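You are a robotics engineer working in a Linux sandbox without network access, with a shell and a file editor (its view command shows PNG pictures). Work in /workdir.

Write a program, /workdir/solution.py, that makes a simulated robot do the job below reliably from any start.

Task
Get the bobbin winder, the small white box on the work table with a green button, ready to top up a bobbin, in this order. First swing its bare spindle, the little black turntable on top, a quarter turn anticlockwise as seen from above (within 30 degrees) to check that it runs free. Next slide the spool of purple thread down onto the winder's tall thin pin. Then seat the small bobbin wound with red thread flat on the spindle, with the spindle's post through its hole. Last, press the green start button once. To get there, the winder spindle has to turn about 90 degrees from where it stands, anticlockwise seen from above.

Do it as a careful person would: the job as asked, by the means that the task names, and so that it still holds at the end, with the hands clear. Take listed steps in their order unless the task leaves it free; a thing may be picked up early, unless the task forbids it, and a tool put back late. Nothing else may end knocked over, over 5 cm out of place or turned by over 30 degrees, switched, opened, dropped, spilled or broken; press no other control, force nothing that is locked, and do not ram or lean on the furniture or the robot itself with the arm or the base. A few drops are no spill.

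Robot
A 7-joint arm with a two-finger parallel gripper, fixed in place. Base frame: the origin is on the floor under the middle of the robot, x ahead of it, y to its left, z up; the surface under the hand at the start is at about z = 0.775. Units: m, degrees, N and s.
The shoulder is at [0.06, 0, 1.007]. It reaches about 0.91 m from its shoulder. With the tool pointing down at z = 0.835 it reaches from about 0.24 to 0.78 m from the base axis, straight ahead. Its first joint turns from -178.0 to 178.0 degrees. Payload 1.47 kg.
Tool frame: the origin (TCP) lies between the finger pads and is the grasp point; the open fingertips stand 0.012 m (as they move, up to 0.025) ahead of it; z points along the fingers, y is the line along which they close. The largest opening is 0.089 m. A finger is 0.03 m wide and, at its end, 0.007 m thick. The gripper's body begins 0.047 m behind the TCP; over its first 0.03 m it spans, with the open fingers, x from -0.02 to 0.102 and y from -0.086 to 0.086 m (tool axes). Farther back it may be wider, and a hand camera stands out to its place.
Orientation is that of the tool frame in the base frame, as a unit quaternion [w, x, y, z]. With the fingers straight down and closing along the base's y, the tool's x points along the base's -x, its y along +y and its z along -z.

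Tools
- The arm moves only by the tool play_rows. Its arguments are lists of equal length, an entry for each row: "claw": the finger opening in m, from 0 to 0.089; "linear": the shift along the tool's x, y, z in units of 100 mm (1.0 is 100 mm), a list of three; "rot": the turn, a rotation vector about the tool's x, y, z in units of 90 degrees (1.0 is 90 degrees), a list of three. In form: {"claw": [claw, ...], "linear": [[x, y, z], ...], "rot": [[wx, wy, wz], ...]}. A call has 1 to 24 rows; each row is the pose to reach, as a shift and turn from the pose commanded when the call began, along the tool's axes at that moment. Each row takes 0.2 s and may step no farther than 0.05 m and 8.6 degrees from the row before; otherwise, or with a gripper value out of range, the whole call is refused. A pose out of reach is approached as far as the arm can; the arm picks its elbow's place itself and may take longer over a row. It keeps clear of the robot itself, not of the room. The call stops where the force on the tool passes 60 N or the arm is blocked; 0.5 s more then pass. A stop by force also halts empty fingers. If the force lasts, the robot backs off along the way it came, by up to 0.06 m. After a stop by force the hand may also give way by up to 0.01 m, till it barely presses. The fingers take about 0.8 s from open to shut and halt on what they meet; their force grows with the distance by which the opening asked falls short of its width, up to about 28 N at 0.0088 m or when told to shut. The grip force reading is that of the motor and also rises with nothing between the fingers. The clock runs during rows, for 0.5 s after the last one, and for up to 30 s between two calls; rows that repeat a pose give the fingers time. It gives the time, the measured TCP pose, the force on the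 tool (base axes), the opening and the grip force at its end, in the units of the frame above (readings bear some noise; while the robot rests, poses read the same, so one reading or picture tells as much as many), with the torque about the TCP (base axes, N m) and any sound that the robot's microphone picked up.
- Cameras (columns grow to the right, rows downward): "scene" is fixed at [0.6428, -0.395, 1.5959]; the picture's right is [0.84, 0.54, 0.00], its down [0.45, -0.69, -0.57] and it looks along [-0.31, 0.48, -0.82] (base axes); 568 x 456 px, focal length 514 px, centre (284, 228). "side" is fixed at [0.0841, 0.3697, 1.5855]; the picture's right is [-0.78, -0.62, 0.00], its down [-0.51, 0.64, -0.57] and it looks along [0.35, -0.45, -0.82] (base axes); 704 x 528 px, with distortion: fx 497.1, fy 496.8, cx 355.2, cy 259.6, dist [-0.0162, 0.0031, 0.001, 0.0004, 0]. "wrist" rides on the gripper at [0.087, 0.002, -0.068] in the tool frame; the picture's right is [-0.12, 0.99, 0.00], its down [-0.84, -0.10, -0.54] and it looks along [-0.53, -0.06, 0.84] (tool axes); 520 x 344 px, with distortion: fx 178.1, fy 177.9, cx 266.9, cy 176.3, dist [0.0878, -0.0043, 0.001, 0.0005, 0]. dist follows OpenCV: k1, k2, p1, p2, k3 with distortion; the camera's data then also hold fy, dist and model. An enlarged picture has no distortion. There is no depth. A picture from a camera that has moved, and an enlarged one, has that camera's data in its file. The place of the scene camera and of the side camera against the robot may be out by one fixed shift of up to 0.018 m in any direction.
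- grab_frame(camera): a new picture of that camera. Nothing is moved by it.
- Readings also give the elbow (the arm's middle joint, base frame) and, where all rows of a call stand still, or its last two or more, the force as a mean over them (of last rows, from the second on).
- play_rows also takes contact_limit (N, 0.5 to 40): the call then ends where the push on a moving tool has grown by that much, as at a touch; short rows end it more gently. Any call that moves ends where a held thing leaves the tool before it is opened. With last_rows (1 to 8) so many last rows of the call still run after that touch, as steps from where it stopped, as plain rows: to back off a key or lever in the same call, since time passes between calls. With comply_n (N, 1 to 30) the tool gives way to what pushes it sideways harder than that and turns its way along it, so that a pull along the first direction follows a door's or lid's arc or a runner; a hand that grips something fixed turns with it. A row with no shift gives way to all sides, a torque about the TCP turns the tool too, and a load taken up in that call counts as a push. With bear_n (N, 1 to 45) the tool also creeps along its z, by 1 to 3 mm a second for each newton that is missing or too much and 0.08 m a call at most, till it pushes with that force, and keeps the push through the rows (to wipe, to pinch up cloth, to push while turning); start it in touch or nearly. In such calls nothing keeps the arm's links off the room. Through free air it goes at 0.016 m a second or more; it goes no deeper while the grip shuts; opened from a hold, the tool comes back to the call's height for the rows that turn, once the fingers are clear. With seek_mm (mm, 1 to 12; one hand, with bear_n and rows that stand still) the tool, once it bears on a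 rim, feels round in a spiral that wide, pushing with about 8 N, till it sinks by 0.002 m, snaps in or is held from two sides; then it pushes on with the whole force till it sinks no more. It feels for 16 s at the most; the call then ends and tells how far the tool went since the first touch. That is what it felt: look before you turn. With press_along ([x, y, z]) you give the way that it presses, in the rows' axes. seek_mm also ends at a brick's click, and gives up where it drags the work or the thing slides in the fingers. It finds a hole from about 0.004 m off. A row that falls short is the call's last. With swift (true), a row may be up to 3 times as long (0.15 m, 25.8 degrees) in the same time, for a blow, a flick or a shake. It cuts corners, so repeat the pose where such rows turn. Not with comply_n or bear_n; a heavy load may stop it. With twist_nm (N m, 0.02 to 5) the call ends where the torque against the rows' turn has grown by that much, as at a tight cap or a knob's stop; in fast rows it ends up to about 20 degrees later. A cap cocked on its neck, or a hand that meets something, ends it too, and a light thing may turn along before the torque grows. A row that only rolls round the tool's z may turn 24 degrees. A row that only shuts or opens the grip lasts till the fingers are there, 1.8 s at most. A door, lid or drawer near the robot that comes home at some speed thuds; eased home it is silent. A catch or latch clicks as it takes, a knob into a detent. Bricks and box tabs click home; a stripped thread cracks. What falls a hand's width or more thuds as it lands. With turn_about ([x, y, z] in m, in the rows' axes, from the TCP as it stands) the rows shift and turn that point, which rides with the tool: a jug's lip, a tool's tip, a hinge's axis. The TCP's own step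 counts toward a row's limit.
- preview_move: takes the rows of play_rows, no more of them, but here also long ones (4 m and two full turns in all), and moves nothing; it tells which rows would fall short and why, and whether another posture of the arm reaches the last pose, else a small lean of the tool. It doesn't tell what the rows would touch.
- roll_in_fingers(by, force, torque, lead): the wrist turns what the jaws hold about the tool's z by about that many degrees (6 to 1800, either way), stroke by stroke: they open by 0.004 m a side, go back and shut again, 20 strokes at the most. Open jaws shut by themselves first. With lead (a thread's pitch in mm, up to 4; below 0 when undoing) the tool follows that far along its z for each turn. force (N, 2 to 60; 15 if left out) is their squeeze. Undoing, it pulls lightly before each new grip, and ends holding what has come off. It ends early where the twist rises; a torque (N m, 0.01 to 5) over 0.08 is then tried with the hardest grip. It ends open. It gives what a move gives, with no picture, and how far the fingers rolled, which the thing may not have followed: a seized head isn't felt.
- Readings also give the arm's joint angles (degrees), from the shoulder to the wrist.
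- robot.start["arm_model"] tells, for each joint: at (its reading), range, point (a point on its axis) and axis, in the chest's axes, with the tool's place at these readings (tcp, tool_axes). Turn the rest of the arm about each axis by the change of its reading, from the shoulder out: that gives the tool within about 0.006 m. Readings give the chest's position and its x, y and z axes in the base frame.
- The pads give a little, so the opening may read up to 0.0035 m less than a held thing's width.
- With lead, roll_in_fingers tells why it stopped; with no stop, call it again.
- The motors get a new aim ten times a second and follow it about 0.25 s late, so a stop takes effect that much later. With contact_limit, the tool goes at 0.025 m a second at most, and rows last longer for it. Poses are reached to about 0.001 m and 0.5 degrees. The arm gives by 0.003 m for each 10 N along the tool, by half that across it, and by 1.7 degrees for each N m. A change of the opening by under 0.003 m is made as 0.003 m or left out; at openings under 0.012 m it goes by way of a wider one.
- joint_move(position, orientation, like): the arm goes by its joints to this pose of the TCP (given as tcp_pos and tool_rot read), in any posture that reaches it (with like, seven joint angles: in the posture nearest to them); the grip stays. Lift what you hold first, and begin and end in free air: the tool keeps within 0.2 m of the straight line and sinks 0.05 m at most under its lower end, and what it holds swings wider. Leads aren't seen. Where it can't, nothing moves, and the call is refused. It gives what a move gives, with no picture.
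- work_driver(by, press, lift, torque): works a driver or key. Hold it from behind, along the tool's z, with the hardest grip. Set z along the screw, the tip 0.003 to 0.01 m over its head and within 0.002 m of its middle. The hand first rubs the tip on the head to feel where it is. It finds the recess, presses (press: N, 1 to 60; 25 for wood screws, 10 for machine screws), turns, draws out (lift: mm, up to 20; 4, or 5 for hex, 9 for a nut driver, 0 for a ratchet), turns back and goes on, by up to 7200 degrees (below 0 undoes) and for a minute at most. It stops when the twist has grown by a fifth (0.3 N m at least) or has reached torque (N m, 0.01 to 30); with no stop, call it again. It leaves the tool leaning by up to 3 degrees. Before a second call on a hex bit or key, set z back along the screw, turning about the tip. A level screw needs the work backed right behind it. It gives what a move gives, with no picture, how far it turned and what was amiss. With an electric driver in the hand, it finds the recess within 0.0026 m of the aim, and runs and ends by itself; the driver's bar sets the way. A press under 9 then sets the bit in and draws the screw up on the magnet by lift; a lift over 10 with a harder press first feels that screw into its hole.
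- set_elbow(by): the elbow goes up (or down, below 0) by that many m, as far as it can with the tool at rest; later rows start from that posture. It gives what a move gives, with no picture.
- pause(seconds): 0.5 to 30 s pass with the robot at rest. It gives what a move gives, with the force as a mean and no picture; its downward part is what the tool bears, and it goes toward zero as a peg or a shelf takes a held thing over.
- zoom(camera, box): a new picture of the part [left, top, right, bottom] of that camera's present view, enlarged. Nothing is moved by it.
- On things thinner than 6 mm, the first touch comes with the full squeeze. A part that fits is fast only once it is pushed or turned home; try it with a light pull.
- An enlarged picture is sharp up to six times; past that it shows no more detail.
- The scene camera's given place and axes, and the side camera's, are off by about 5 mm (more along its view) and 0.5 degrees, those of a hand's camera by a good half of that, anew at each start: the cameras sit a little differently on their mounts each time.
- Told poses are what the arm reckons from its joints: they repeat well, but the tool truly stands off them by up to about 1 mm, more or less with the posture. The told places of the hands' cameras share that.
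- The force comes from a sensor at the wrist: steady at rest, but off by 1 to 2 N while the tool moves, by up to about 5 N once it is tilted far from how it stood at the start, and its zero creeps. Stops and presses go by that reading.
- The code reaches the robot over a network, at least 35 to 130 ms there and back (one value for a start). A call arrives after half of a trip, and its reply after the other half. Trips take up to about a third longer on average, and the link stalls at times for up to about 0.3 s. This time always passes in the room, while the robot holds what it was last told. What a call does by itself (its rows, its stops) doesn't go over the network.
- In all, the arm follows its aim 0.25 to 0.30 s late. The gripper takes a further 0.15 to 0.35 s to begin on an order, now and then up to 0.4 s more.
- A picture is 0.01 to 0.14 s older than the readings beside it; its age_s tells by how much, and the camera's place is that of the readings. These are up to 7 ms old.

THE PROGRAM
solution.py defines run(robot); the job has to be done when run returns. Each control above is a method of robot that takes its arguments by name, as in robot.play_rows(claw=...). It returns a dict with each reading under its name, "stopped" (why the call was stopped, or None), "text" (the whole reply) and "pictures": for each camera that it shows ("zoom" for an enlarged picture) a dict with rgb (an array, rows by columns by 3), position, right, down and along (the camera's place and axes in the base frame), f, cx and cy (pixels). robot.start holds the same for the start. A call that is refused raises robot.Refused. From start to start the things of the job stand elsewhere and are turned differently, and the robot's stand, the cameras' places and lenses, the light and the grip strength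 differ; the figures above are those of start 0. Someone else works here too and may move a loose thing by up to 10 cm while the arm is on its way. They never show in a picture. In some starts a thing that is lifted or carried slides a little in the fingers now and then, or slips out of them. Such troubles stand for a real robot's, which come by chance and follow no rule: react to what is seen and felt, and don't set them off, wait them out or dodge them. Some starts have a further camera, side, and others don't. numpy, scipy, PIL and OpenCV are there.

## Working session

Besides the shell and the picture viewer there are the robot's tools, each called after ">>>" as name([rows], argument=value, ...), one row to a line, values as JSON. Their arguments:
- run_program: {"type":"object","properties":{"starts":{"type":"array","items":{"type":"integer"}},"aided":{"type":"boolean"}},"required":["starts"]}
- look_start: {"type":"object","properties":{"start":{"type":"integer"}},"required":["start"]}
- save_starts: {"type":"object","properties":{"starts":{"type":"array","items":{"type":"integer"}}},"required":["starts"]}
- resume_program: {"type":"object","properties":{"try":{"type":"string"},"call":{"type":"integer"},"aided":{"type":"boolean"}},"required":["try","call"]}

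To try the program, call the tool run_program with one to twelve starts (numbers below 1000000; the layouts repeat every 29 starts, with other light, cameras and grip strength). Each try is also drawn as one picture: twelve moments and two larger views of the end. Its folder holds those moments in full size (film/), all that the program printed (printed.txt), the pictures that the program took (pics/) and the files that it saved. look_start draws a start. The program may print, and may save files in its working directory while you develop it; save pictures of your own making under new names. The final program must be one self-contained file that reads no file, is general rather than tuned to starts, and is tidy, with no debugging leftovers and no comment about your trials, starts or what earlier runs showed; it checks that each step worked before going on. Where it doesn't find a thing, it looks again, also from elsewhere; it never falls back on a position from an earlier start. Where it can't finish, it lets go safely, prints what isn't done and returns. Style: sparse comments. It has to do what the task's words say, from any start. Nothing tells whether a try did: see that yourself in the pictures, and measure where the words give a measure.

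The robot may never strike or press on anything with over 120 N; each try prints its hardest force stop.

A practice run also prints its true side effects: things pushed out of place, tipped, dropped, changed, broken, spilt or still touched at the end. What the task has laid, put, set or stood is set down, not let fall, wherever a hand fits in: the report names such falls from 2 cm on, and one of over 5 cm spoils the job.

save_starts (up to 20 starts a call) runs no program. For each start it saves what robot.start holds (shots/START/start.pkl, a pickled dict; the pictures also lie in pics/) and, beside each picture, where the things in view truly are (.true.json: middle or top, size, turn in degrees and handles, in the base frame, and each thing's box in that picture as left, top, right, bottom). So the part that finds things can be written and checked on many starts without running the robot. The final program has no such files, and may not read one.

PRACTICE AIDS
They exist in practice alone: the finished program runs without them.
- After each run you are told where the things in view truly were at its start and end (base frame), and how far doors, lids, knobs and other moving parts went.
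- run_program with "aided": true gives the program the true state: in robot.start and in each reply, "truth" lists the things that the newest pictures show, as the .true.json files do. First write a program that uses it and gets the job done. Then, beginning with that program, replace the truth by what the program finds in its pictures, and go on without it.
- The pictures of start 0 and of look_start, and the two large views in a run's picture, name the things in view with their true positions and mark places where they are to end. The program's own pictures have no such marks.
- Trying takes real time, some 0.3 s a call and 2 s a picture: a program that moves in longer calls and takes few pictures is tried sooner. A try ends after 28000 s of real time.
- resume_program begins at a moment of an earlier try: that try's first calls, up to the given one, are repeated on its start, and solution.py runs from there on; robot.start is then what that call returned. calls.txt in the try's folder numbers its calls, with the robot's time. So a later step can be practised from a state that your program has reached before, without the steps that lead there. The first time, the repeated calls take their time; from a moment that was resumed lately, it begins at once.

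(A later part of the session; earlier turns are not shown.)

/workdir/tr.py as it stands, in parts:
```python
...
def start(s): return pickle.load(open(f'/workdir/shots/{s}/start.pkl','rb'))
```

View /workdir/pics/m_scene_0.png

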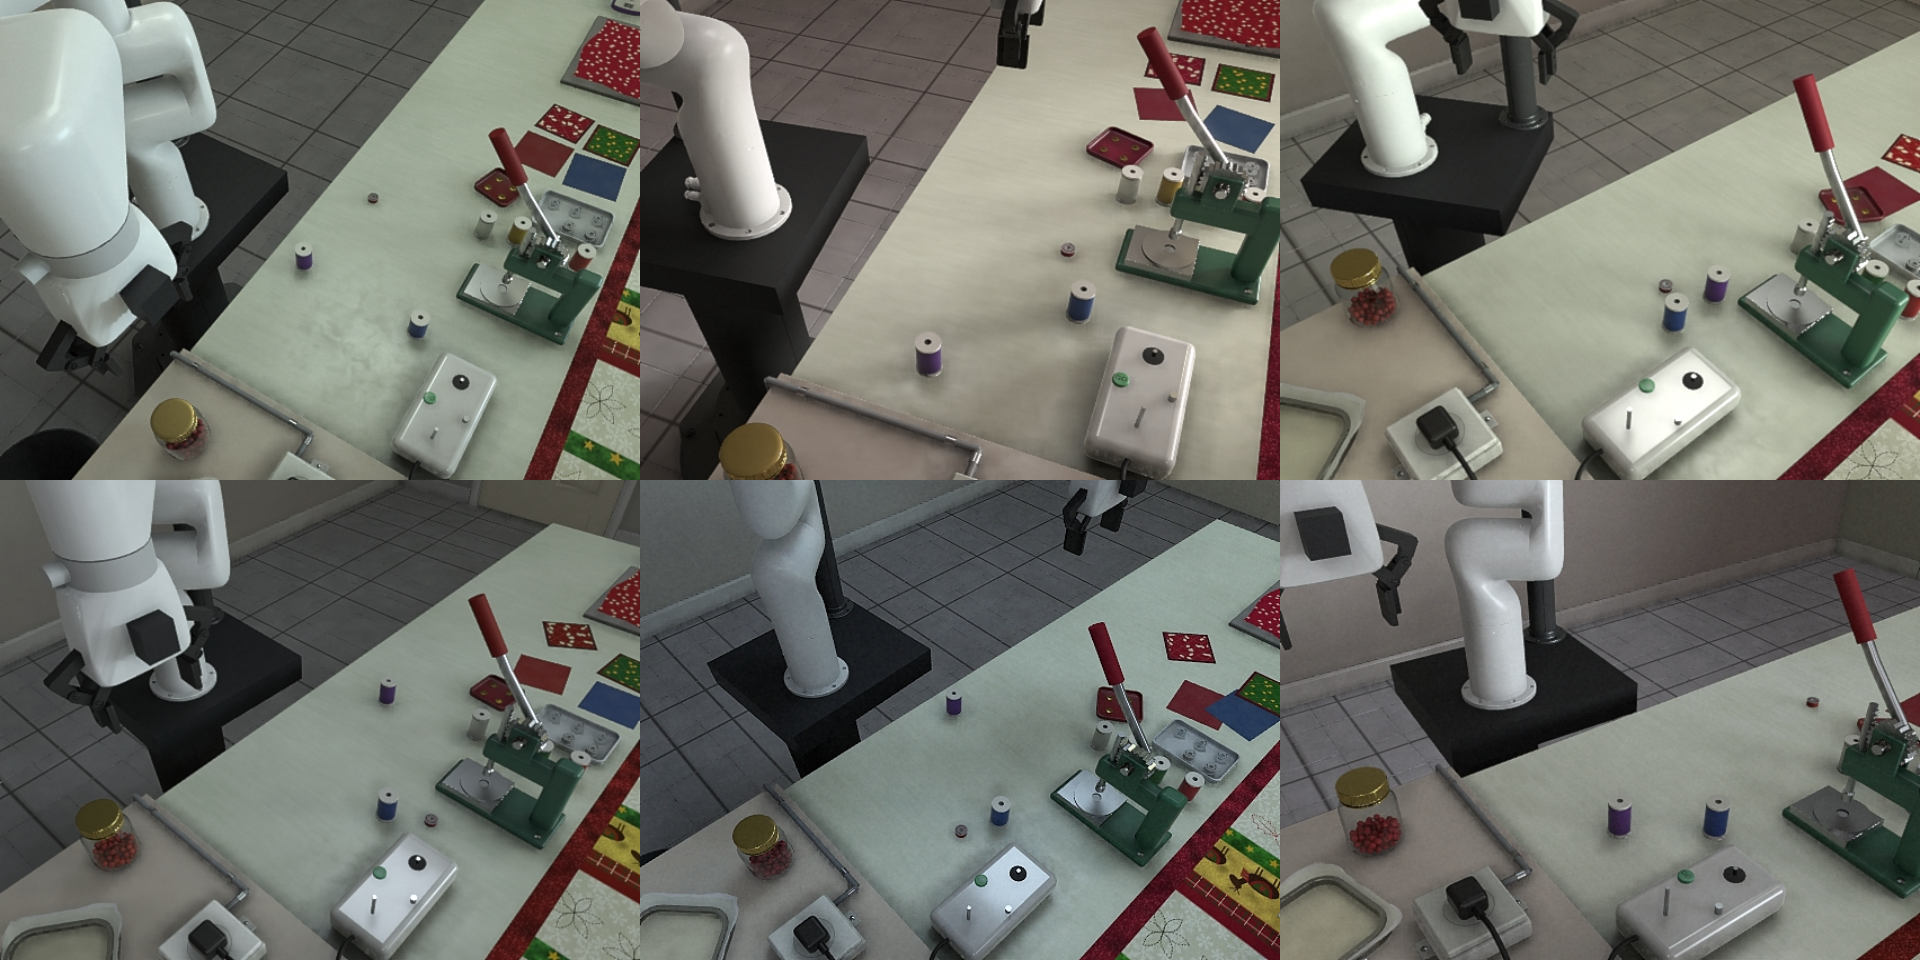

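View /workdir/pics/m_scene_6.png

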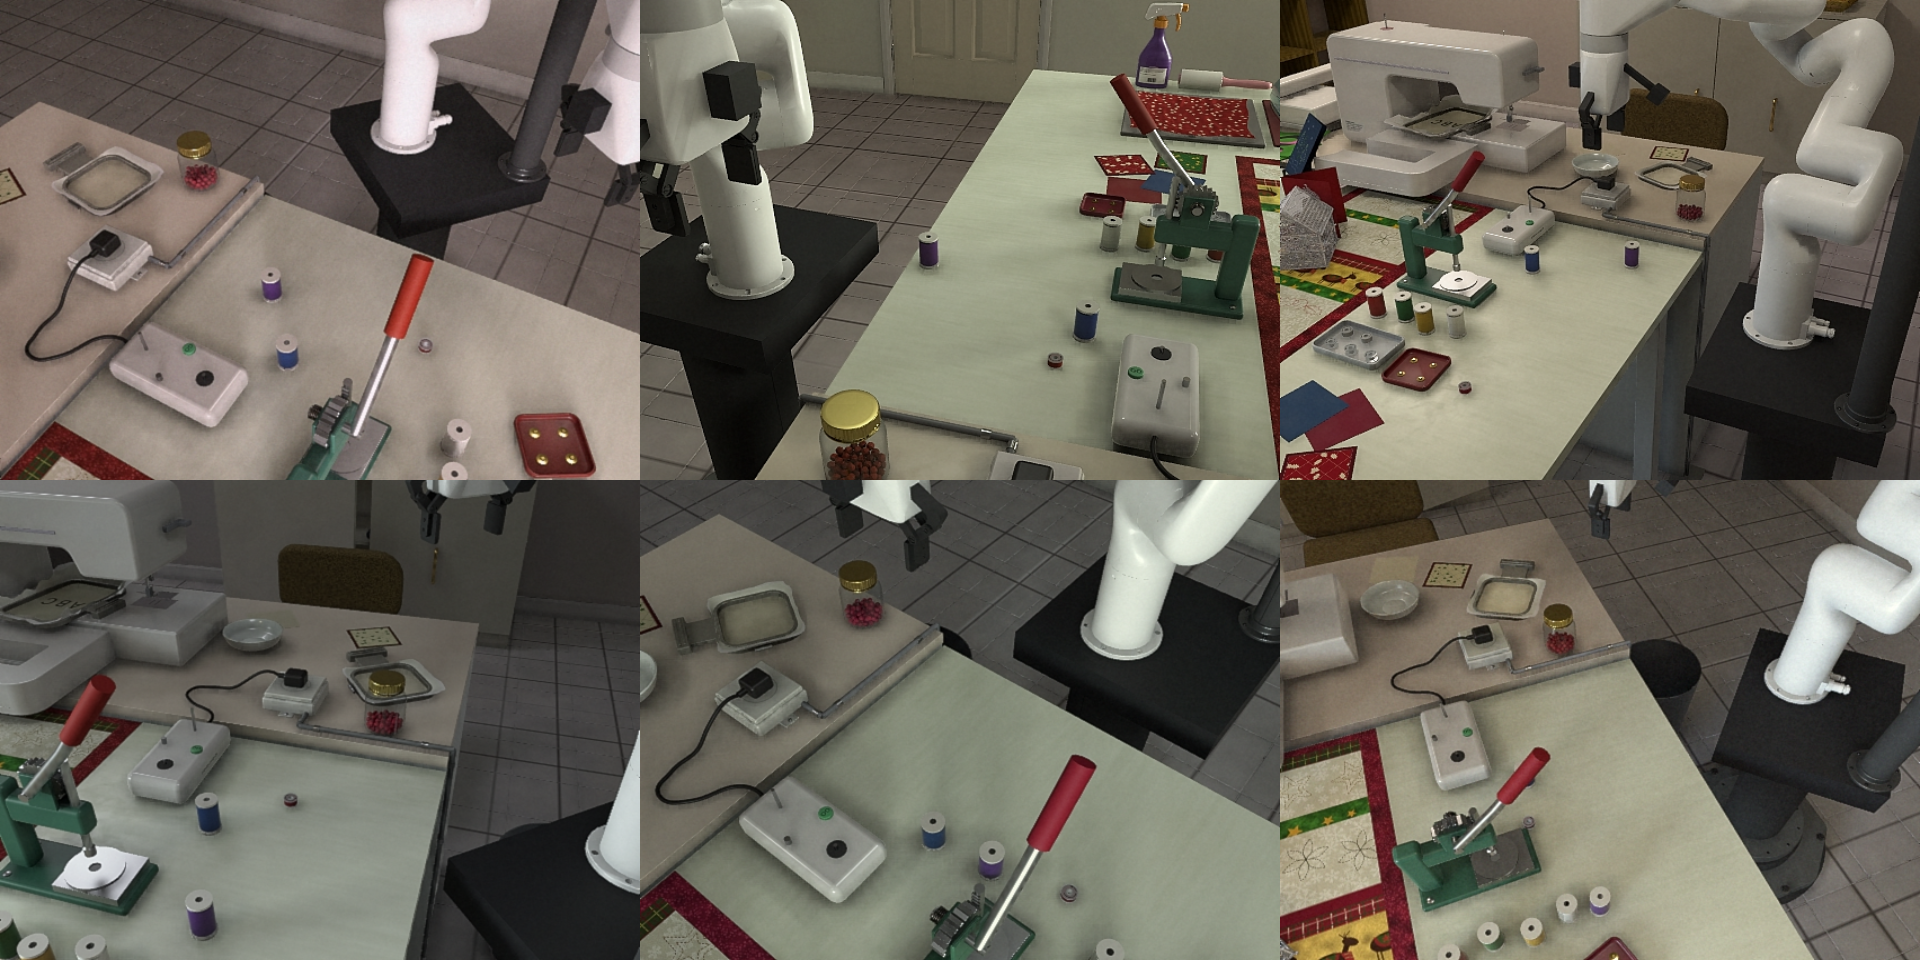

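View /workdir/pics/m_side_0.png

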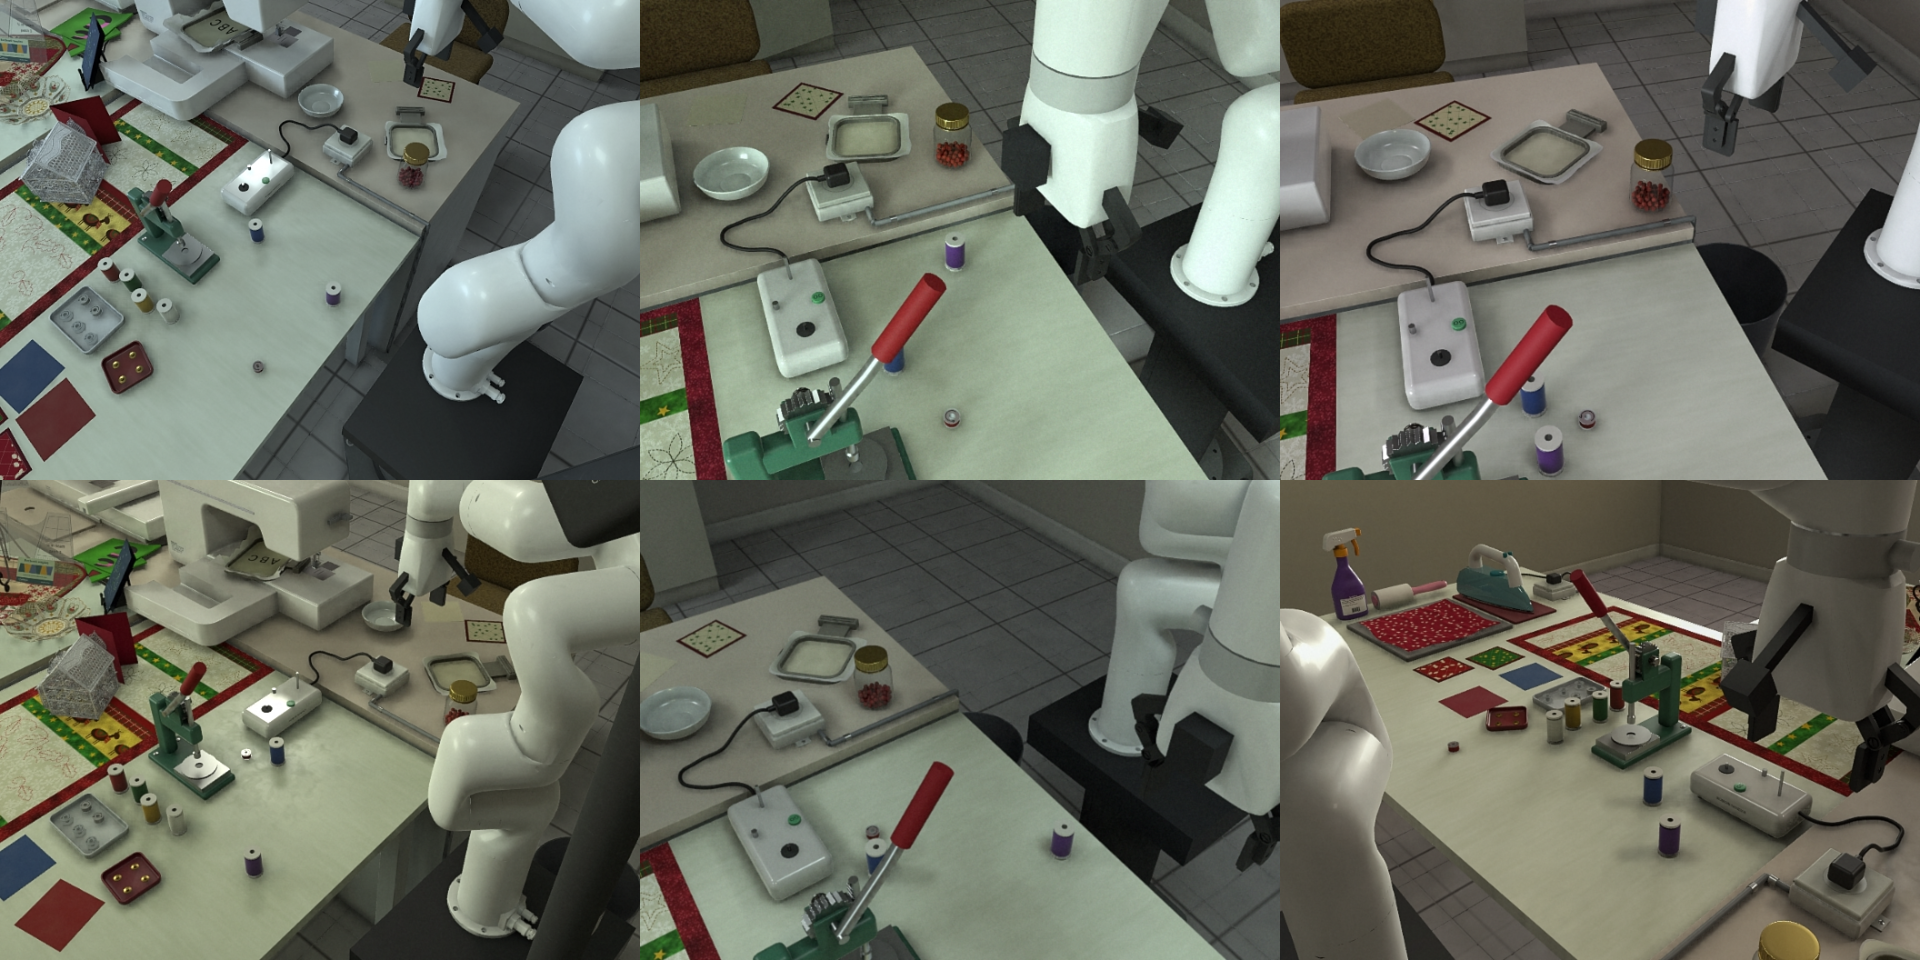

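View /workdir/pics/m_side_6.png

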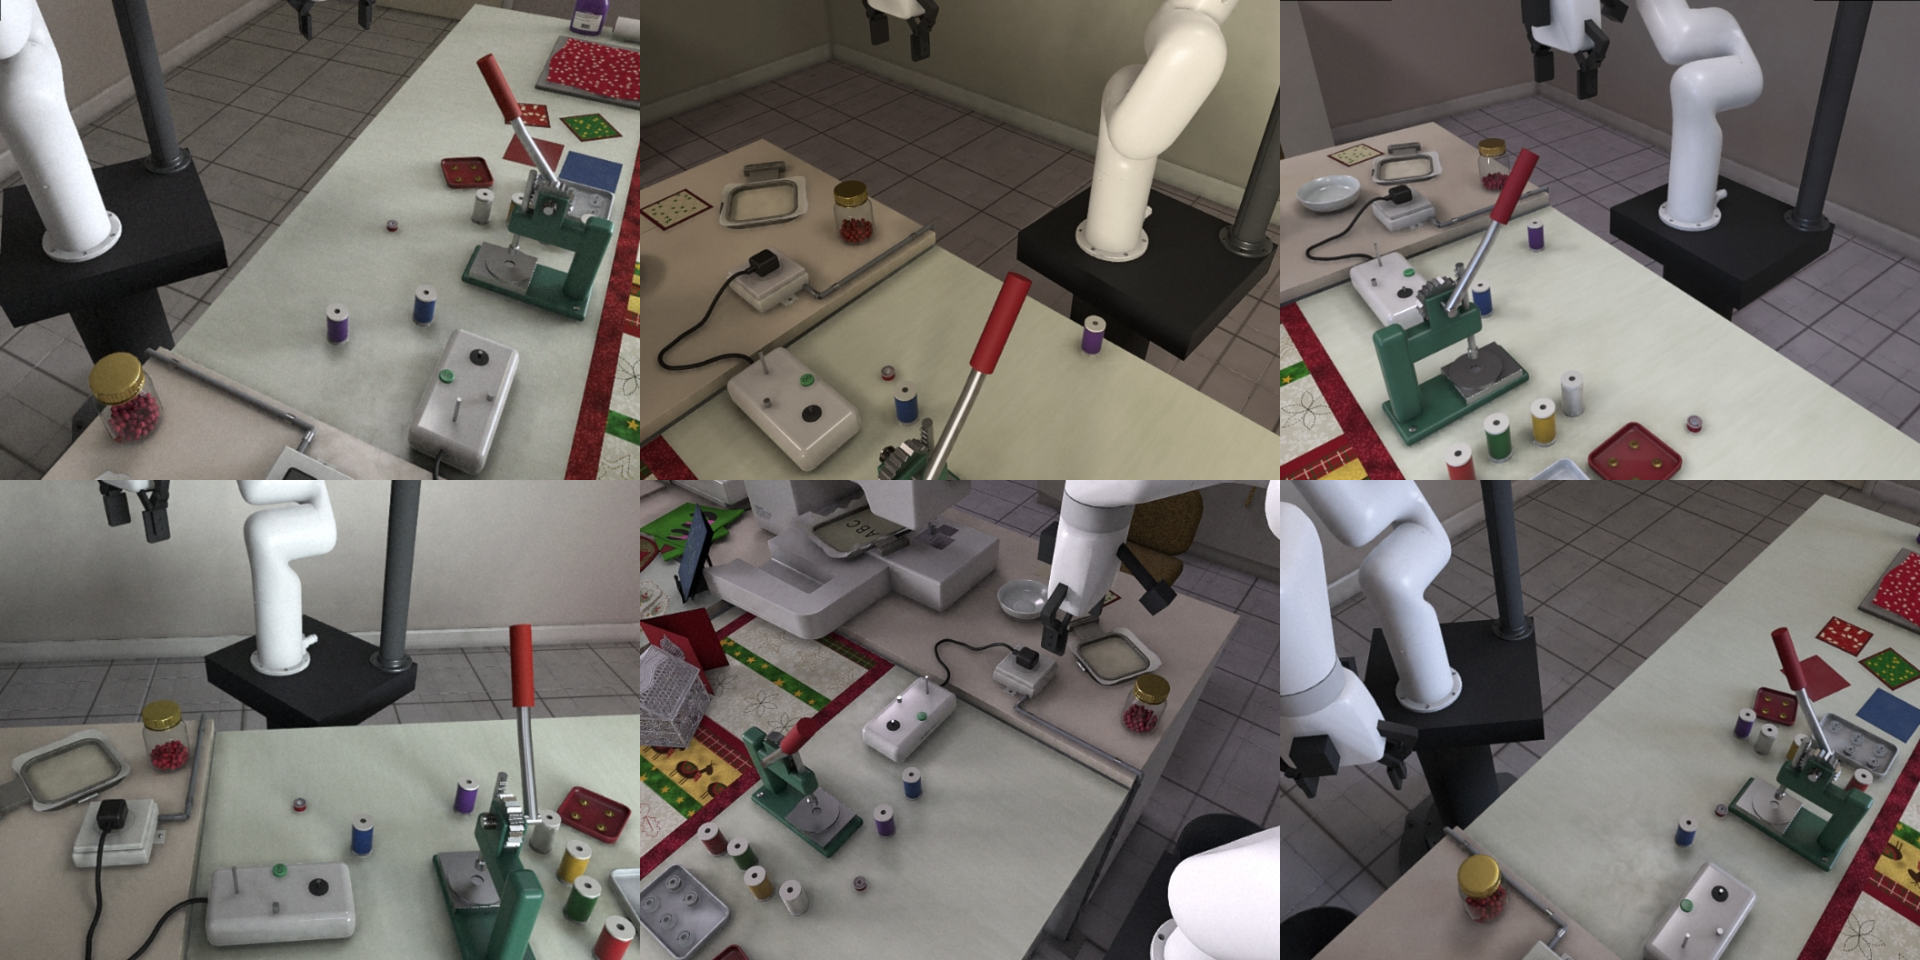

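View /workdir/pics/m_wrist_6.png

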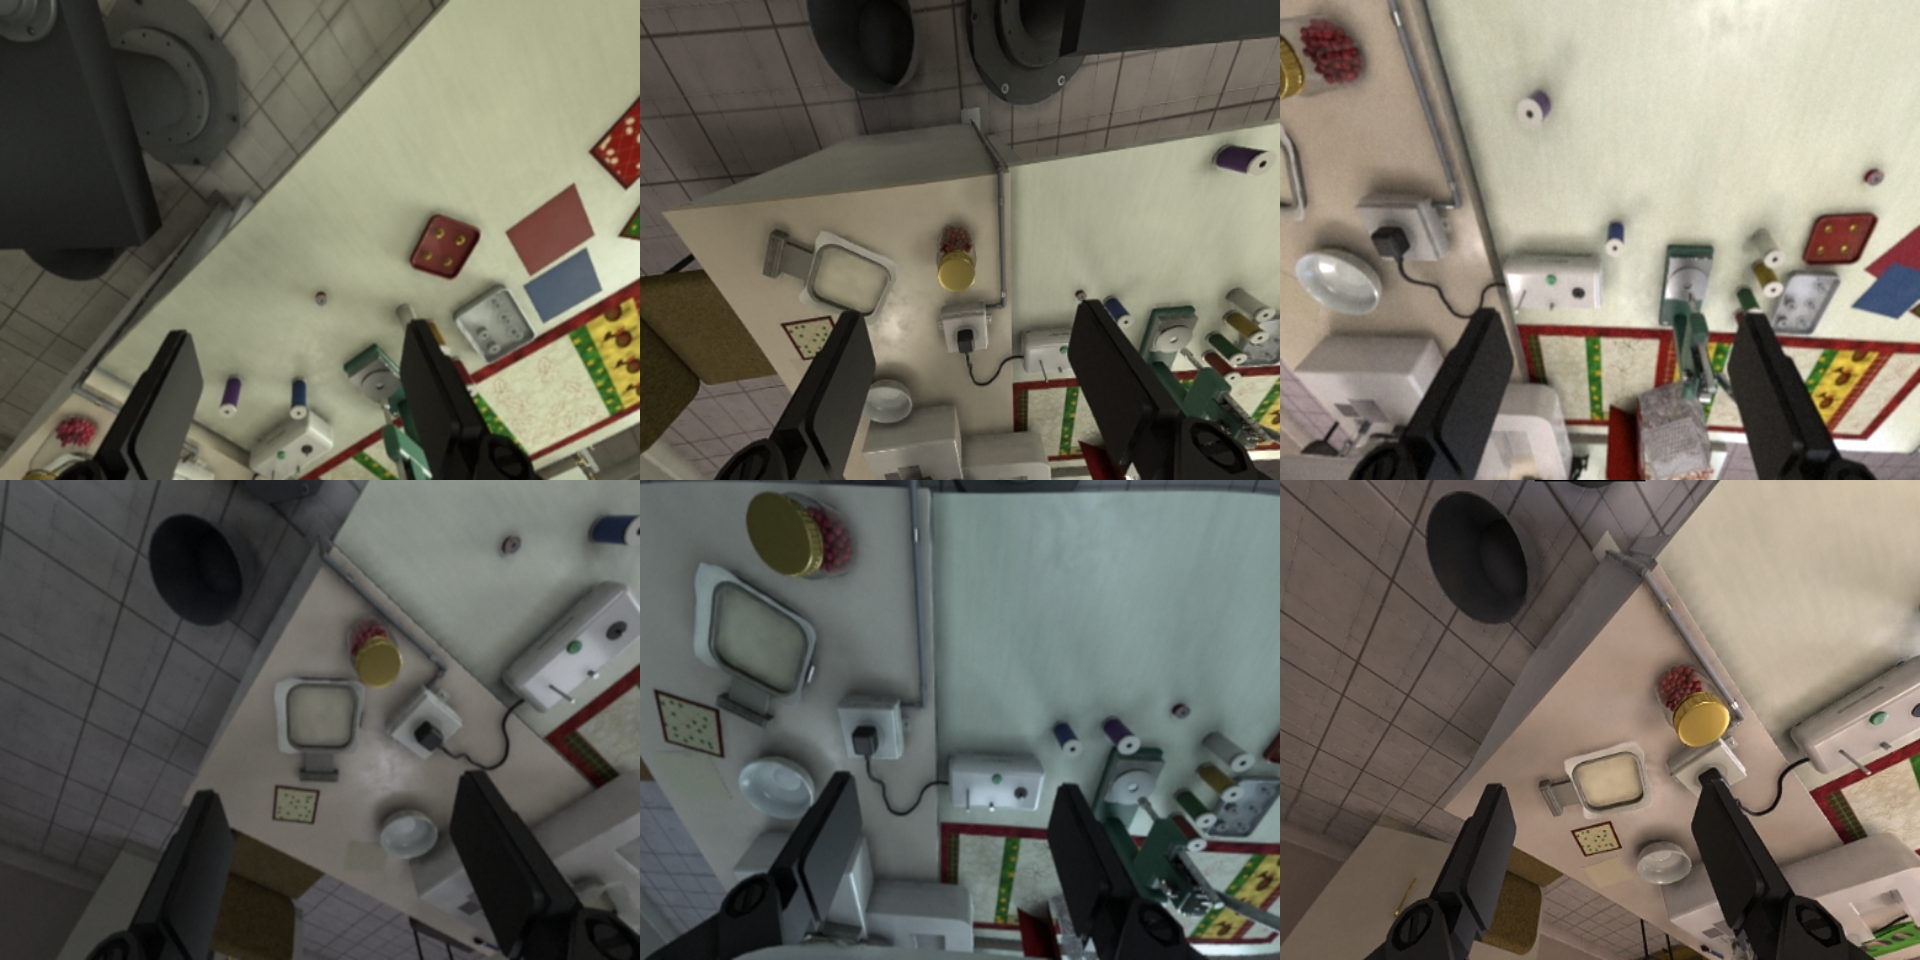

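```bash
cd /workdir; cat > explib.py <<'E'
import numpy as np, pickle, cv2
from scipy.spatial.transform import Rotation as Rot
def quatR(q): return Rot.from_quat([q[1],q[2],q[3],q[0]]).as_matrix()
def down(yaw,pitch=0):
    return Rot.from_euler('z',yaw,degrees=True).as_matrix()@np.diag([-1.,1,-1])@Rot.from_euler('y',pitch,degrees=True).as_matrix()
def proj(c,P):
    d=np.atleast_2d(P)-c['position']; z=d@c['along']; x=d@c['right']/z; y=d@c['down']/z
    if 'dist' in c:
        k1,k2,p1,p2,k3=c['dist']; r=x*x+y*y; s=1+k1*r+k2*r*r+k3*r**3
        x,y=x*s+2*p1*x*y+p2*(r+2*x*x),y*s+p1*(r+2*y*y)+2*p2*x*y
    return np.stack([c['f']*x+c['cx'],c.get('fy',c['f'])*y+c['cy']],1)
class Arm:
    def __init__(s,robot):
        s.r=robot; s.log=[]; s.upd(robot.start); s.claw=0.089
        c=robot.start['pictures']['wrist']; s.c0=c
        s.cp=s.R.T@(c['position']-s.p); s.cR=s.R.T@np.stack([c['right'],c['down'],c['along']],1)
    def upd(s,d):
        s.d=d; s.p=np.array(d['tcp_pos']); s.R=quatR(d['tool_rot'])
    def cam(s):
        c=dict(s.c0); c['position']=s.p+s.R@s.cp; c['right'],c['down'],c['along']=(s.R@s.cR).T; return c
    def go(s,p,R=None,claw=None,step=.04,hold=0,**kw):
        R=s.R if R is None else R; s.claw=s.claw if claw is None else claw
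        while True:
            l=s.R.T@(np.array(p)-s.p); w=Rot.from_matrix(s.R.T@R).as_rotvec(degrees=True)
            n=int(max(1,np.ceil(np.linalg.norm(l)/step),np.ceil(np.linalg.norm(w)/8)))
            f=(list(np.arange(1,n+1)/n)+[1]*hold)[:24]
            d=s.r.play_rows(claw=[s.claw]*len(f),linear=[(l*k*10).tolist() for k in f],rot=[(w*k/90).tolist() for k in f],**kw)
            s.upd(d)
            print('go',np.round(p,4),'t',d['time'],'err',np.round((s.p-p)*1000,1),np.round(Rot.from_matrix(s.R.T@R).as_rotvec(degrees=True),2),d['wrist_force'],d['moment'],d['grip_width'],d['grasp_force'],d['joint angles'],d['stopped'],list(d.get('pictures',{})))
            if n<=24 or d['stopped']: return d
    def zoom(s,P,rad,name,cam='wrist'):
        c=s.cam() if cam=='wrist' else s.r.start['pictures'][cam]
        u=proj(c,P)[0]; h=rad*c['f']/((np.array(P)-c['position'])@c['along'])
        d=s.r.zoom(camera=cam,box=[int(u[0]-h),int(u[1]-h),int(u[0]+h),int(u[1]+h)])
        z=d['pictures']['zoom']; print(name,u,h,{k:(v if k!='rgb' else v.shape) for k,v in z.items()})
        s.log.append((name,z,s.p,s.R)); cv2.imwrite(name+'.png',z['rgb'][:,:,::-1]); return d
E
cat explib.py > solution.py; cat >> solution.py <<'E'
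def run(robot):
    a=Arm(robot); T={t['name']:t for t in robot.start['truth']} if isinstance(robot.start['truth'],list) else {t['name']:t for t in robot.start['truth']['things']}
    sp=np.array(T['winder spindle']['centre']); pin=np.array(T['winder spool pin']['top']); bt=np.array(T['winder start button']['centre'])
    so=np.array(T['thread spool']['centre']); bo=np.array(T['wound bobbin']['centre'])
    d=a.zoom((sp+pin)/2,.1,'scene_w','scene'); print(d['text']); print(d.keys())
    a.zoom((sp+pin)/2,.1,'side_w','side')
    d=a.go([.55,-.15,1.05],down(0)); print(d['text'])
    a.go(pin+[0,0,.09],down(0))
    d=robot.grab_frame(camera='wrist'); print(d['text'],d.keys())
    a.zoom(pin+[0,0,.02],.04,'pin')
    a.zoom((sp+pin)/2,.09,'winder')
    a.go(sp+[0,0,.09],down(0),claw=.04)
    a.go(sp+[0,0,.045],down(0))
    a.zoom(sp,.025,'spindle')
    a.go(sp+[0,0,.045],down(0),claw=0,hold=4)
    robot.grab_frame(camera='wrist')
    a.zoom(a.p,.04,'shut')
    a.zoom(a.p,.1,'scene_shut','scene')
    a.zoom(a.p,.1,'side_shut','side')
    a.go(sp+[-.05,-.04,.1],down(0,-35),claw=.089)
    a.zoom((sp+pin)/2,.09,'winder_low')
    a.go(so+[0,0,.2],down(0))
    a.go(so+[0,0,.06],down(0))
    a.zoom(so,.04,'spool')
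    a.go(so+[0,0,.1],down(0))
    a.go(bo+[0,0,.12],down(0))
    a.go(bo+[0,0,.03],down(0))
    a.zoom(bo,.025,'bobbin')
    pickle.dump(a.log,open('log.pkl','wb'))
E
```

```text
(no output)
```

>>> run_program(starts=[0], aided=true)

```text
start 0: the program ran to its end; ended at 19 s after 24 calls; force stops 0; side effects: none; picture: runs/002_start0/film.png
truly, at the start (base frame, m): winder spindle middle [0.643, -0.044, 0.795], turned to -0.0 degrees (shut 0.0, open 360.0); thread spool middle [0.323, 0.036, 0.775], turned 49.0 degrees; winder spool pin top [0.645, -0.139, 0.793], turned -179.0 degrees; wound bobbin middle [0.346, 0.232, 0.754], turned -96.0 degrees; winder bobbin seat top [0.643, -0.044, 0.795], turned -179.0 degrees; winder start button middle [0.617, -0.09, 0.796], slid to -0.0 (shut 0.0, open 0.003); lid middle [0.364, -0.312, 0.864], turned 135.0 degrees; bead jar middle [0.364, -0.312, 0.822], turned 135.0 degrees; bobbin winder plug middle [0.538, -0.301, 0.813], turned 91.0 degrees; cream hoop middle [0.439, -0.446, 0.784], turned -54.0 degrees; bobbin winder cord middle [0.662, -0.266, 0.79]
truly, at the end (base frame, m): winder spindle middle [0.643, -0.044, 0.795], turned to -0.0 degrees (shut 0.0, open 360.0); thread spool middle [0.323, 0.036, 0.775], turned 49.0 degrees; winder spool pin top [0.645, -0.139, 0.793], turned -179.0 degrees; wound bobbin middle [0.346, 0.232, 0.754], turned -96.0 degrees; winder bobbin seat top [0.643, -0.044, 0.795], turned -179.0 degrees; winder start button middle [0.617, -0.09, 0.796], slid to -0.0 (shut 0.0, open 0.003); thread spool middle [0.546, 0.019, 0.775], turned 40.0 degrees; thread spool middle [0.551, 0.264, 0.775], turned -150.0 degrees; press ram middle [0.628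, 0.151, 0.87], slid to -0.0 (shut 0.0, open 0.024); snap press lever middle [0.608, 0.167, 0.977], turned to -0.0 degrees (shut 0.0, open 50.0); thread spool middle [0.606, 0.28, 0.775], turned 173.0 degrees; snap stud middle [0.515, 0.371, 0.755], turned 163.0 degrees; bobbin winder middle [0.644, -0.089, 0.793], turned -179.0 degrees; snap stud middle [0.546, 0.362, 0.755], turned 163.0 degrees; stud dish middle [0.535, 0.382, 0.755], turned 163.0 degrees; lid middle [0.364, -0.312, 0.864], turned 135.0 degrees
truly, parts that move: winder spindle turns from 0 (shut) to 360 (open) degrees: -0 at the start, -0 to -0 on the way, -0 at the end; winder start button slides from 0 (shut) to 3 (open) mm: -0 at the start, -0 to -0 on the way, -0 at the end; snap press lever turns from 0 (shut) to 50 (open) degrees: -0 at the start, -0 to -0 on the way, -0 at the end; press ram slides from 0 (shut) to 24 (open) mm: -0 at the start, -0 to -0 on the way, -0 at the end
ight': array([0.8397, 0.5431, 0.    ]), 'down': array([ 0.4474, -0.6917, -0.5669]), 'along': array([-0.3079,  0.476 , -0.8238]), 'f': 1790.8, 'cx': -147.6, 'cy': -191.5, 'age_s': 0.043, 'rgb': (456, 568, 3)}
side_shut [263.93785247 196.93646829] 49.94697241166772 {'position': array([0.0841, 0.3697, 1.5855]), 'right': array([-0.7848, -0.6197,  0.    ]), 'down': array([-0.509 ,  0.6446, -0.5704]), 'along': array([ 0.3535, -0.4477, -0.8214]), 'f': 2596.6, 'cx': 834.7, 'cy': 595.7, 'age_s': 0.021, 'rgb': (525, 704, 3)}
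go [ 0.593 -0.084  0.895] t 12.3 err [-1.  -0.1  0.2] [ 0.11 -0.2  -0.03] [0.4, -0.1, -1.2] [0.01, -0.06, 0.01] 0.0887 0.0 [-19.7, 5.5, 14.7, 137.7, 38.9, 3.1, 136.2] None []
winder_low [264.94408327 142.79508939] 83.86359265688775 {'position': array([ 0.482 , -0.0812,  0.9014]), 'right': array([0.0942, 0.9931, 0.0702]), 'down': array([ 0.3826, -0.1012,  0.9183]), 'along': array([ 0.9191, -0.0596, -0.3896]), 'f': 376.7, 'cx': 264.8, 'cy': 242.1, 'age_s': 0.022, 'rgb': (347, 520, 3)}
go [0.323 0.036 0.975] t 14.8 err [0.7 0.7 0.1] [-0.23  0.34 -0.11] [0.0, 0.0, -0.3] [-0.01, 0.02, 0.0] 0.0887 0.1 [-17.5, -45.9, 20.6, 150.9, 15.1, 73.3, 173.0] None []
go [0.323 0.036 0.835] t 16.3 err [-1.1  1.   1. ] [ 0.34 -0.57 -0.11] [0.1, 0.1, -0.1] [-0.02, 0.02, 0.0] 0.0887 0.0 [-23.0, -33.2, 35.3, 166.1, 26.7, 45.9, 168.3] None []
spool [273.95304069 182.42056949] 45.64904675315617 {'position': array([0.2353, 0.0395, 0.9045]), 'right': array([0.1178, 0.993 , 0.005 ]), 'down': array([ 0.8428, -0.1027,  0.5284]), 'along': array([ 0.5252, -0.058 , -0.849 ]), 'f': 674.6, 'cx': 235.4, 'cy': 152.2, 'age_s': 0.025, 'rgb': (347, 520, 3)}
go [0.323 0.036 0.875] t 17.2 err [ 0.  -0.6 -0.5] [ 0.11  0.23 -0.11] [0.0, 0.0, -0.2] [0.01, -0.01, 0.0] 0.0887 0.1 [-18.3, -38.9, 27.5, 163.5, 21.2, 53.7, 171.0] None []
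go [0.346 0.232 0.874] t 18.2 err [ -17.8 -155.     0.4] [-0.23  0.11  0.11] [0.1, 0.0, 0.0] [0.01, 0.01, 0.0] 0.0887 0.1 [-18.1, -37.5, 35.7, 160.8, 25.7, 54.0, 175.6] None []
go [0.346 0.232 0.784] t 19.1 err [ -18.7 -154.4   89.2] [-0.23  0.11  0.11] [-0.2, -0.4, -0.1] [0.06, -0.03, 0.0] 0.0887 0.0 [-17.9, -37.5, 35.8, 161.0, 25.9, 53.8, 175.7] None []
bobbin [417.18557458 151.77814632] 21.790719192446996 {'position': array([0.2405, 0.0804, 0.9409]), 'right': array([ 0.1144,  0.9935, -0.0013]), 'down': array([ 0.8371, -0.0957,  0.5387]), 'along': array([ 0.535 , -0.0627, -0.8425]), 'f': 1465.6, 'cx': -901.8, 'cy': 373.0, 'age_s': 0.043, 'rgb': (347, 520, 3)}
```

```bash
cd /workdir/runs/002_start0; ls . pics; cut -c1-330 printed.txt | head -70; cat calls.txt | cut -c1-300 | tail -6; cat > /workdir/mont.py <<'E'
import sys,cv2,numpy as np
def mont(ims,out,cols=3,w=520,h=347):
    r=[]
    for im in ims:
        if isinstance(im,str): im=cv2.imread(im)
        s=min(w/im.shape[1],h/im.shape[0]); im=cv2.resize(im,None,fx=s,fy=s,interpolation=cv2.INTER_AREA if s<1 else cv2.INTER_CUBIC)[:h,:w]
        if im.ndim==2: im=cv2.cvtColor(im,cv2.COLOR_GRAY2BGR)
        c=np.zeros((h,w,3),np.uint8); c[:im.shape[0],:im.shape[1]]=im; r.append(c)
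    while len(r)%cols: r.append(np.zeros((h,w,3),np.uint8))
    cv2.imwrite(out,np.vstack([np.hstack(r[i:i+cols]) for i in range(0,len(r),cols)]))
if __name__=='__main__': mont(sys.argv[2:],'/workdir/pics/m.png',int(sys.argv[1]))
E
python3 /workdir/mont.py 3 scene_w.png pin.png winder.png spindle.png shut.png side_shut.png winder_low.png spool.png bobbin.png
```

```text
.:
bobbin.png
calls.txt
film
film.png
log.pkl
pics
pin.png
printed.txt
scene_shut.png
scene_w.png
shut.png
side_shut.png
side_w.png
solution.py
spindle.png
spool.png
winder.png
winder_low.png

pics:
000_scene.json
000_scene.png
000_side.json
000_side.png
000_wrist.json
000_wrist.png
001_zoom.json
001_zoom.png
002_zoom.json
002_zoom.png
005_wrist.json
005_wrist.png
006_zoom.json
006_zoom.png
007_zoom.json
007_zoom.png
011_zoom.json
011_zoom.png
013_wrist.json
013_wrist.png
014_zoom.json
014_zoom.png
015_zoom.json
015_zoom.png
016_zoom.json
016_zoom.png
018_zoom.json
018_zoom.png
022_zoom.json
022_zoom.png
027_zoom.json
027_zoom.png
scene_w [390.03171195 384.77481209] 63.93673263338538 {'position': array([ 0.6428, -0.395 ,  1.5959]), 'right': array([0.8397, 0.5431, 0.    ]), 'down': array([ 0.4474, -0.6917, -0.5669]), 'along': array([-0.3079,  0.476 , -0.8238]), 'f': 1832.8, 'cx': -91.8, 'cy': -327.7, 'age_s': 0.042, 'rgb': (456, 568, 3)}
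3.56 times; it has an f, cx and cy of its own
dict_keys(['stopped', 'text', '3.56 times; it has an f, cx and cy of its own', 'truth', 'pictures'])
side_w [282.86905994 198.05309742] 47.13894797114718 {'position': array([0.0841, 0.3697, 1.5855]), 'right': array([-0.7848, -0.6197,  0.    ]), 'down': array([-0.509 ,  0.6446, -0.5704]), 'along': array([ 0.3535, -0.4477, -0.8214]), 'f': 2735.0, 'cx': 752.6, 'cy': 604.9, 'age_s': 0.02, 'rgb': (525, 704, 3)}
go [ 0.55 -0.15  1.05] t 2.1 err [0.4 0.2 0.6] [-0.11  0.   -0.11] [0.0, -0.3, 0.3] [0.03, -0.01, 0.0] 0.0887 0.1 [-21.0, 6.6, 4.4, 95.3, -0.7, 78.1, 163.6] None []
time: 2.1
tcp_pos: [0.5504, -0.1498, 1.0506]
tool_rot: [0.0, 0.001, 1.0, -0.001]
wrist_force: [0.0, -0.3, 0.3]
moment: [0.03, -0.01, 0.0]
grip_width: 0.0887
grasp_force: 0.1
joint angles: [-21.0, 6.6, 4.4, 95.3, -0.7, 78.1, 163.6]
elbow: [0.1409, -0.027, 1.2921]
joints allow a turn about the tool's z of: [10.0, -340.0]
chest position: [-0.0001, 0.0001, 1.0071]
chest axes: [[1.0, 0.0, 0.0], [0.0, 1.0, 0.0], [0.0, 0.0, 1.0]]
go [ 0.645 -0.139  0.883] t 4.5 err [-0.3  0.3  0.5] [-0.11  0.11  0.  ] [-0.1, 0.0, -0.1] [0.0, -0.01, 0.0] 0.0887 0.0 [-16.5, 29.6, 3.9, 90.8, -2.3, 59.6, 168.1] None []
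taken dict_keys(['stopped', 'text', 'taken', 'truth', 'pictures'])
pin [274.73062677 175.020525  ] 43.656005350581005 {'position': array([ 0.5582, -0.1358,  0.9512]), 'right': array([1.158e-01, 9.933e-01, 8.000e-04]), 'down': array([ 0.837 , -0.098 ,  0.5382]), 'along': array([ 0.5347, -0.0617, -0.8428]), 'f': 712.8, 'cx': 230.0, 'cy': 180.5, 'age_s': 0.036, 'rgb': (347, 520, 3)}
winder [322.39133586 159.03878324] 91.23250414583563 {'position': array([ 0.5582, -0.1358,  0.9512]), 'right': array([1.158e-01, 9.933e-01, 8.000e-04]), 'down': array([ 0.837 , -0.098 ,  0.5382]), 'along': array([ 0.5347, -0.0617, -0.8428]), 'f': 346.0, 'cx': 159.9, 'cy': 205.9, 'age_s': 0.042, 'rgb': (347, 520, 3)}
go [ 0.643 -0.044  0.885] t 7.4 err [-0.3  0.9 -1.3] [ 0.34 -0.23 -0.11] [0.1, 0.1, -0.1] [-0.01, 0.02, 0.0] 0.0396 0.0 [-4.5, 26.4, 0.2, 95.5, 0.3, 58.4, 175.6] None []
go [ 0.643 -0.044  0.84 ] t 8.4 err [ 0.3 -1.2  1. ] [-0.11  0.23  0.46] [0.1, -0.2, -0.1] [0.02, 0.01, 0.0] 0.0396 0.1 [-4.1, 29.5, -0.3, 98.3, 0.1, 52.0, 175.2] None []
spindle [277.68874245 190.50340838] 31.333439786144513 {'position': array([ 0.5561, -0.0429,  0.908 ]), 'right': array([ 1.091e-01,  9.941e-01, -8.000e-04]), 'down': array([ 0.8366, -0.0914,  0.5402]), 'along': array([ 0.5369, -0.0595, -0.8416]), 'f': 1000.7, 'cx': 201.1, 'cy': 97.0, 'age_s': 0.016, 'rgb': (347, 520, 3)}
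go [ 0.643 -0.044  0.84 ] t 10.2 err [ 0.5  0.5 -0.2] [-0.11  0.23 -0.11] [-0.2, -0.2, 0.2] [0.03, -0.03, 0.0] 0.0 23.1 [-3.9, 29.6, -0.4, 98.4, 0.1, 51.8, 175.8] None []
shut [279.89628358 239.88589297] 68.72702386324971 {'position': array([ 0.5563, -0.0409,  0.9072]), 'right': array([ 1.175e-01,  9.931e-01, -1.000e-04]), 'down': array([ 0.8356, -0.0988,  0.5404]), 'along': array([ 0.5367, -0.0636, -0.8414]), 'f': 470.1, 'cx': 227.9, 'cy': 13.9, 'age_s': 0.031, 'rgb': (347, 520, 3)}
scene_shut [408.71338491 349.01816173] 65.1287546109924 {'position': array([ 0.6428, -0.395 ,  1.5959]), 'right': array([0.8397, 0.5431, 0.    ]), 'down': array([ 0.4474, -0.6917, -0.5669]), 'along': array([-0.3079,  0.476 , -0.8238]), 'f': 1790.8, 'cx': -147.6, 'cy': -191.5, 'age_s': 0.043, 'rgb': (456, 568, 3)}
side_shut [263.93785247 196.93646829] 49.94697241166772 {'position': array([0.0841, 0.3697, 1.5855]), 'right': array([-0.7848, -0.6197,  0.    ]), 'down': array([-0.509 ,  0.6446, -0.5704]), 'along': array([ 0.3535, -0.4477, -0.8214]), 'f': 2596.6, 'cx': 834.7, 'cy': 595.7, 'age_s': 0.021, 'rgb': (525, 704, 3)}
go [ 0.593 -0.084  0.895] t 12.3 err [-1.  -0.1  0.2] [ 0.11 -0.2  -0.03] [0.4, -0.1, -1.2] [0.01, -0.06, 0.01] 0.0887 0.0 [-19.7, 5.5, 14.7, 137.7, 38.9, 3.1, 136.2] None []
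winder_low [264.94408327 142.79508939] 83.86359265688775 {'position': array([ 0.482 , -0.0812,  0.9014]), 'right': array([0.0942, 0.9931, 0.0702]), 'down': array([ 0.3826, -0.1012,  0.9183]), 'along': array([ 0.9191, -0.0596, -0.3896]), 'f': 376.7, 'cx': 264.8, 'cy': 242.1, 'age_s': 0.022, 'rgb': (347, 520, 3)}
go [0.323 0.036 0.975] t 14.8 err [0.7 0.7 0.1] [-0.23  0.34 -0.11] [0.0, 0.0, -0.3] [-0.01, 0.02, 0.0] 0.0887 0.1 [-17.5, -45.9, 20.6, 150.9, 15.1, 73.3, 173.0] None []
go [0.323 0.036 0.835] t 16.3 err [-1.1  1.   1. ] [ 0.34 -0.57 -0.11] [0.1, 0.1, -0.1] [-0.02, 0.02, 0.0] 0.0887 0.0 [-23.0, -33.2, 35.3, 166.1, 26.7, 45.9, 168.3] None []
spool [273.95304069 182.42056949] 45.64904675315617 {'position': array([0.2353, 0.0395, 0.9045]), 'right': array([0.1178, 0.993 , 0.005 ]), 'down': array([ 0.8428, -0.1027,  0.5284]), 'along': array([ 0.5252, -0.058 , -0.849 ]), 'f': 674.6, 'cx': 235.4, 'cy': 152.2, 'age_s': 0.025, 'rgb': (347, 520, 3)}
go [0.323 0.036 0.875] t 17.2 err [ 0.  -0.6 -0.5] [ 0.11  0.23 -0.11] [0.0, 0.0, -0.2] [0.01, -0.01, 0.0] 0.0887 0.1 [-18.3, -38.9, 27.5, 163.5, 21.2, 53.7, 171.0] None []
go [0.346 0.232 0.874] t 18.2 err [ -17.8 -155.     0.4] [-0.23  0.11  0.11] [0.1, 0.0, 0.0] [0.01, 0.01, 0.0] 0.0887 0.1 [-18.1, -37.5, 35.7, 160.8, 25.7, 54.0, 175.6] None []
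go [0.346 0.232 0.784] t 19.1 err [ -18.7 -154.4   89.2] [-0.23  0.11  0.11] [-0.2, -0.4, -0.1] [0.06, -0.03, 0.0] 0.0887 0.0 [-17.9, -37.5, 35.8, 161.0, 25.9, 53.8, 175.7] None []
bobbin [417.18557458 151.77814632] 21.790719192446996 {'position': array([0.2405, 0.0804, 0.9409]), 'right': array([ 0.1144,  0.9935, -0.0013]), 'down': array([ 0.8371, -0.0957,  0.5387]), 'along': array([ 0.535 , -0.0627, -0.8425]), 'f': 1465.6, 'cx': -901.8, 'cy': 373.0, 'age_s': 0.043, 'rgb': (347, 520, 3)}
19 16.3 s play_rows
20 16.4 s zoom
21 17.2 s play_rows
22 18.2 s play_rows
23 19.1 s play_rows
24 19.2 s zoom
```

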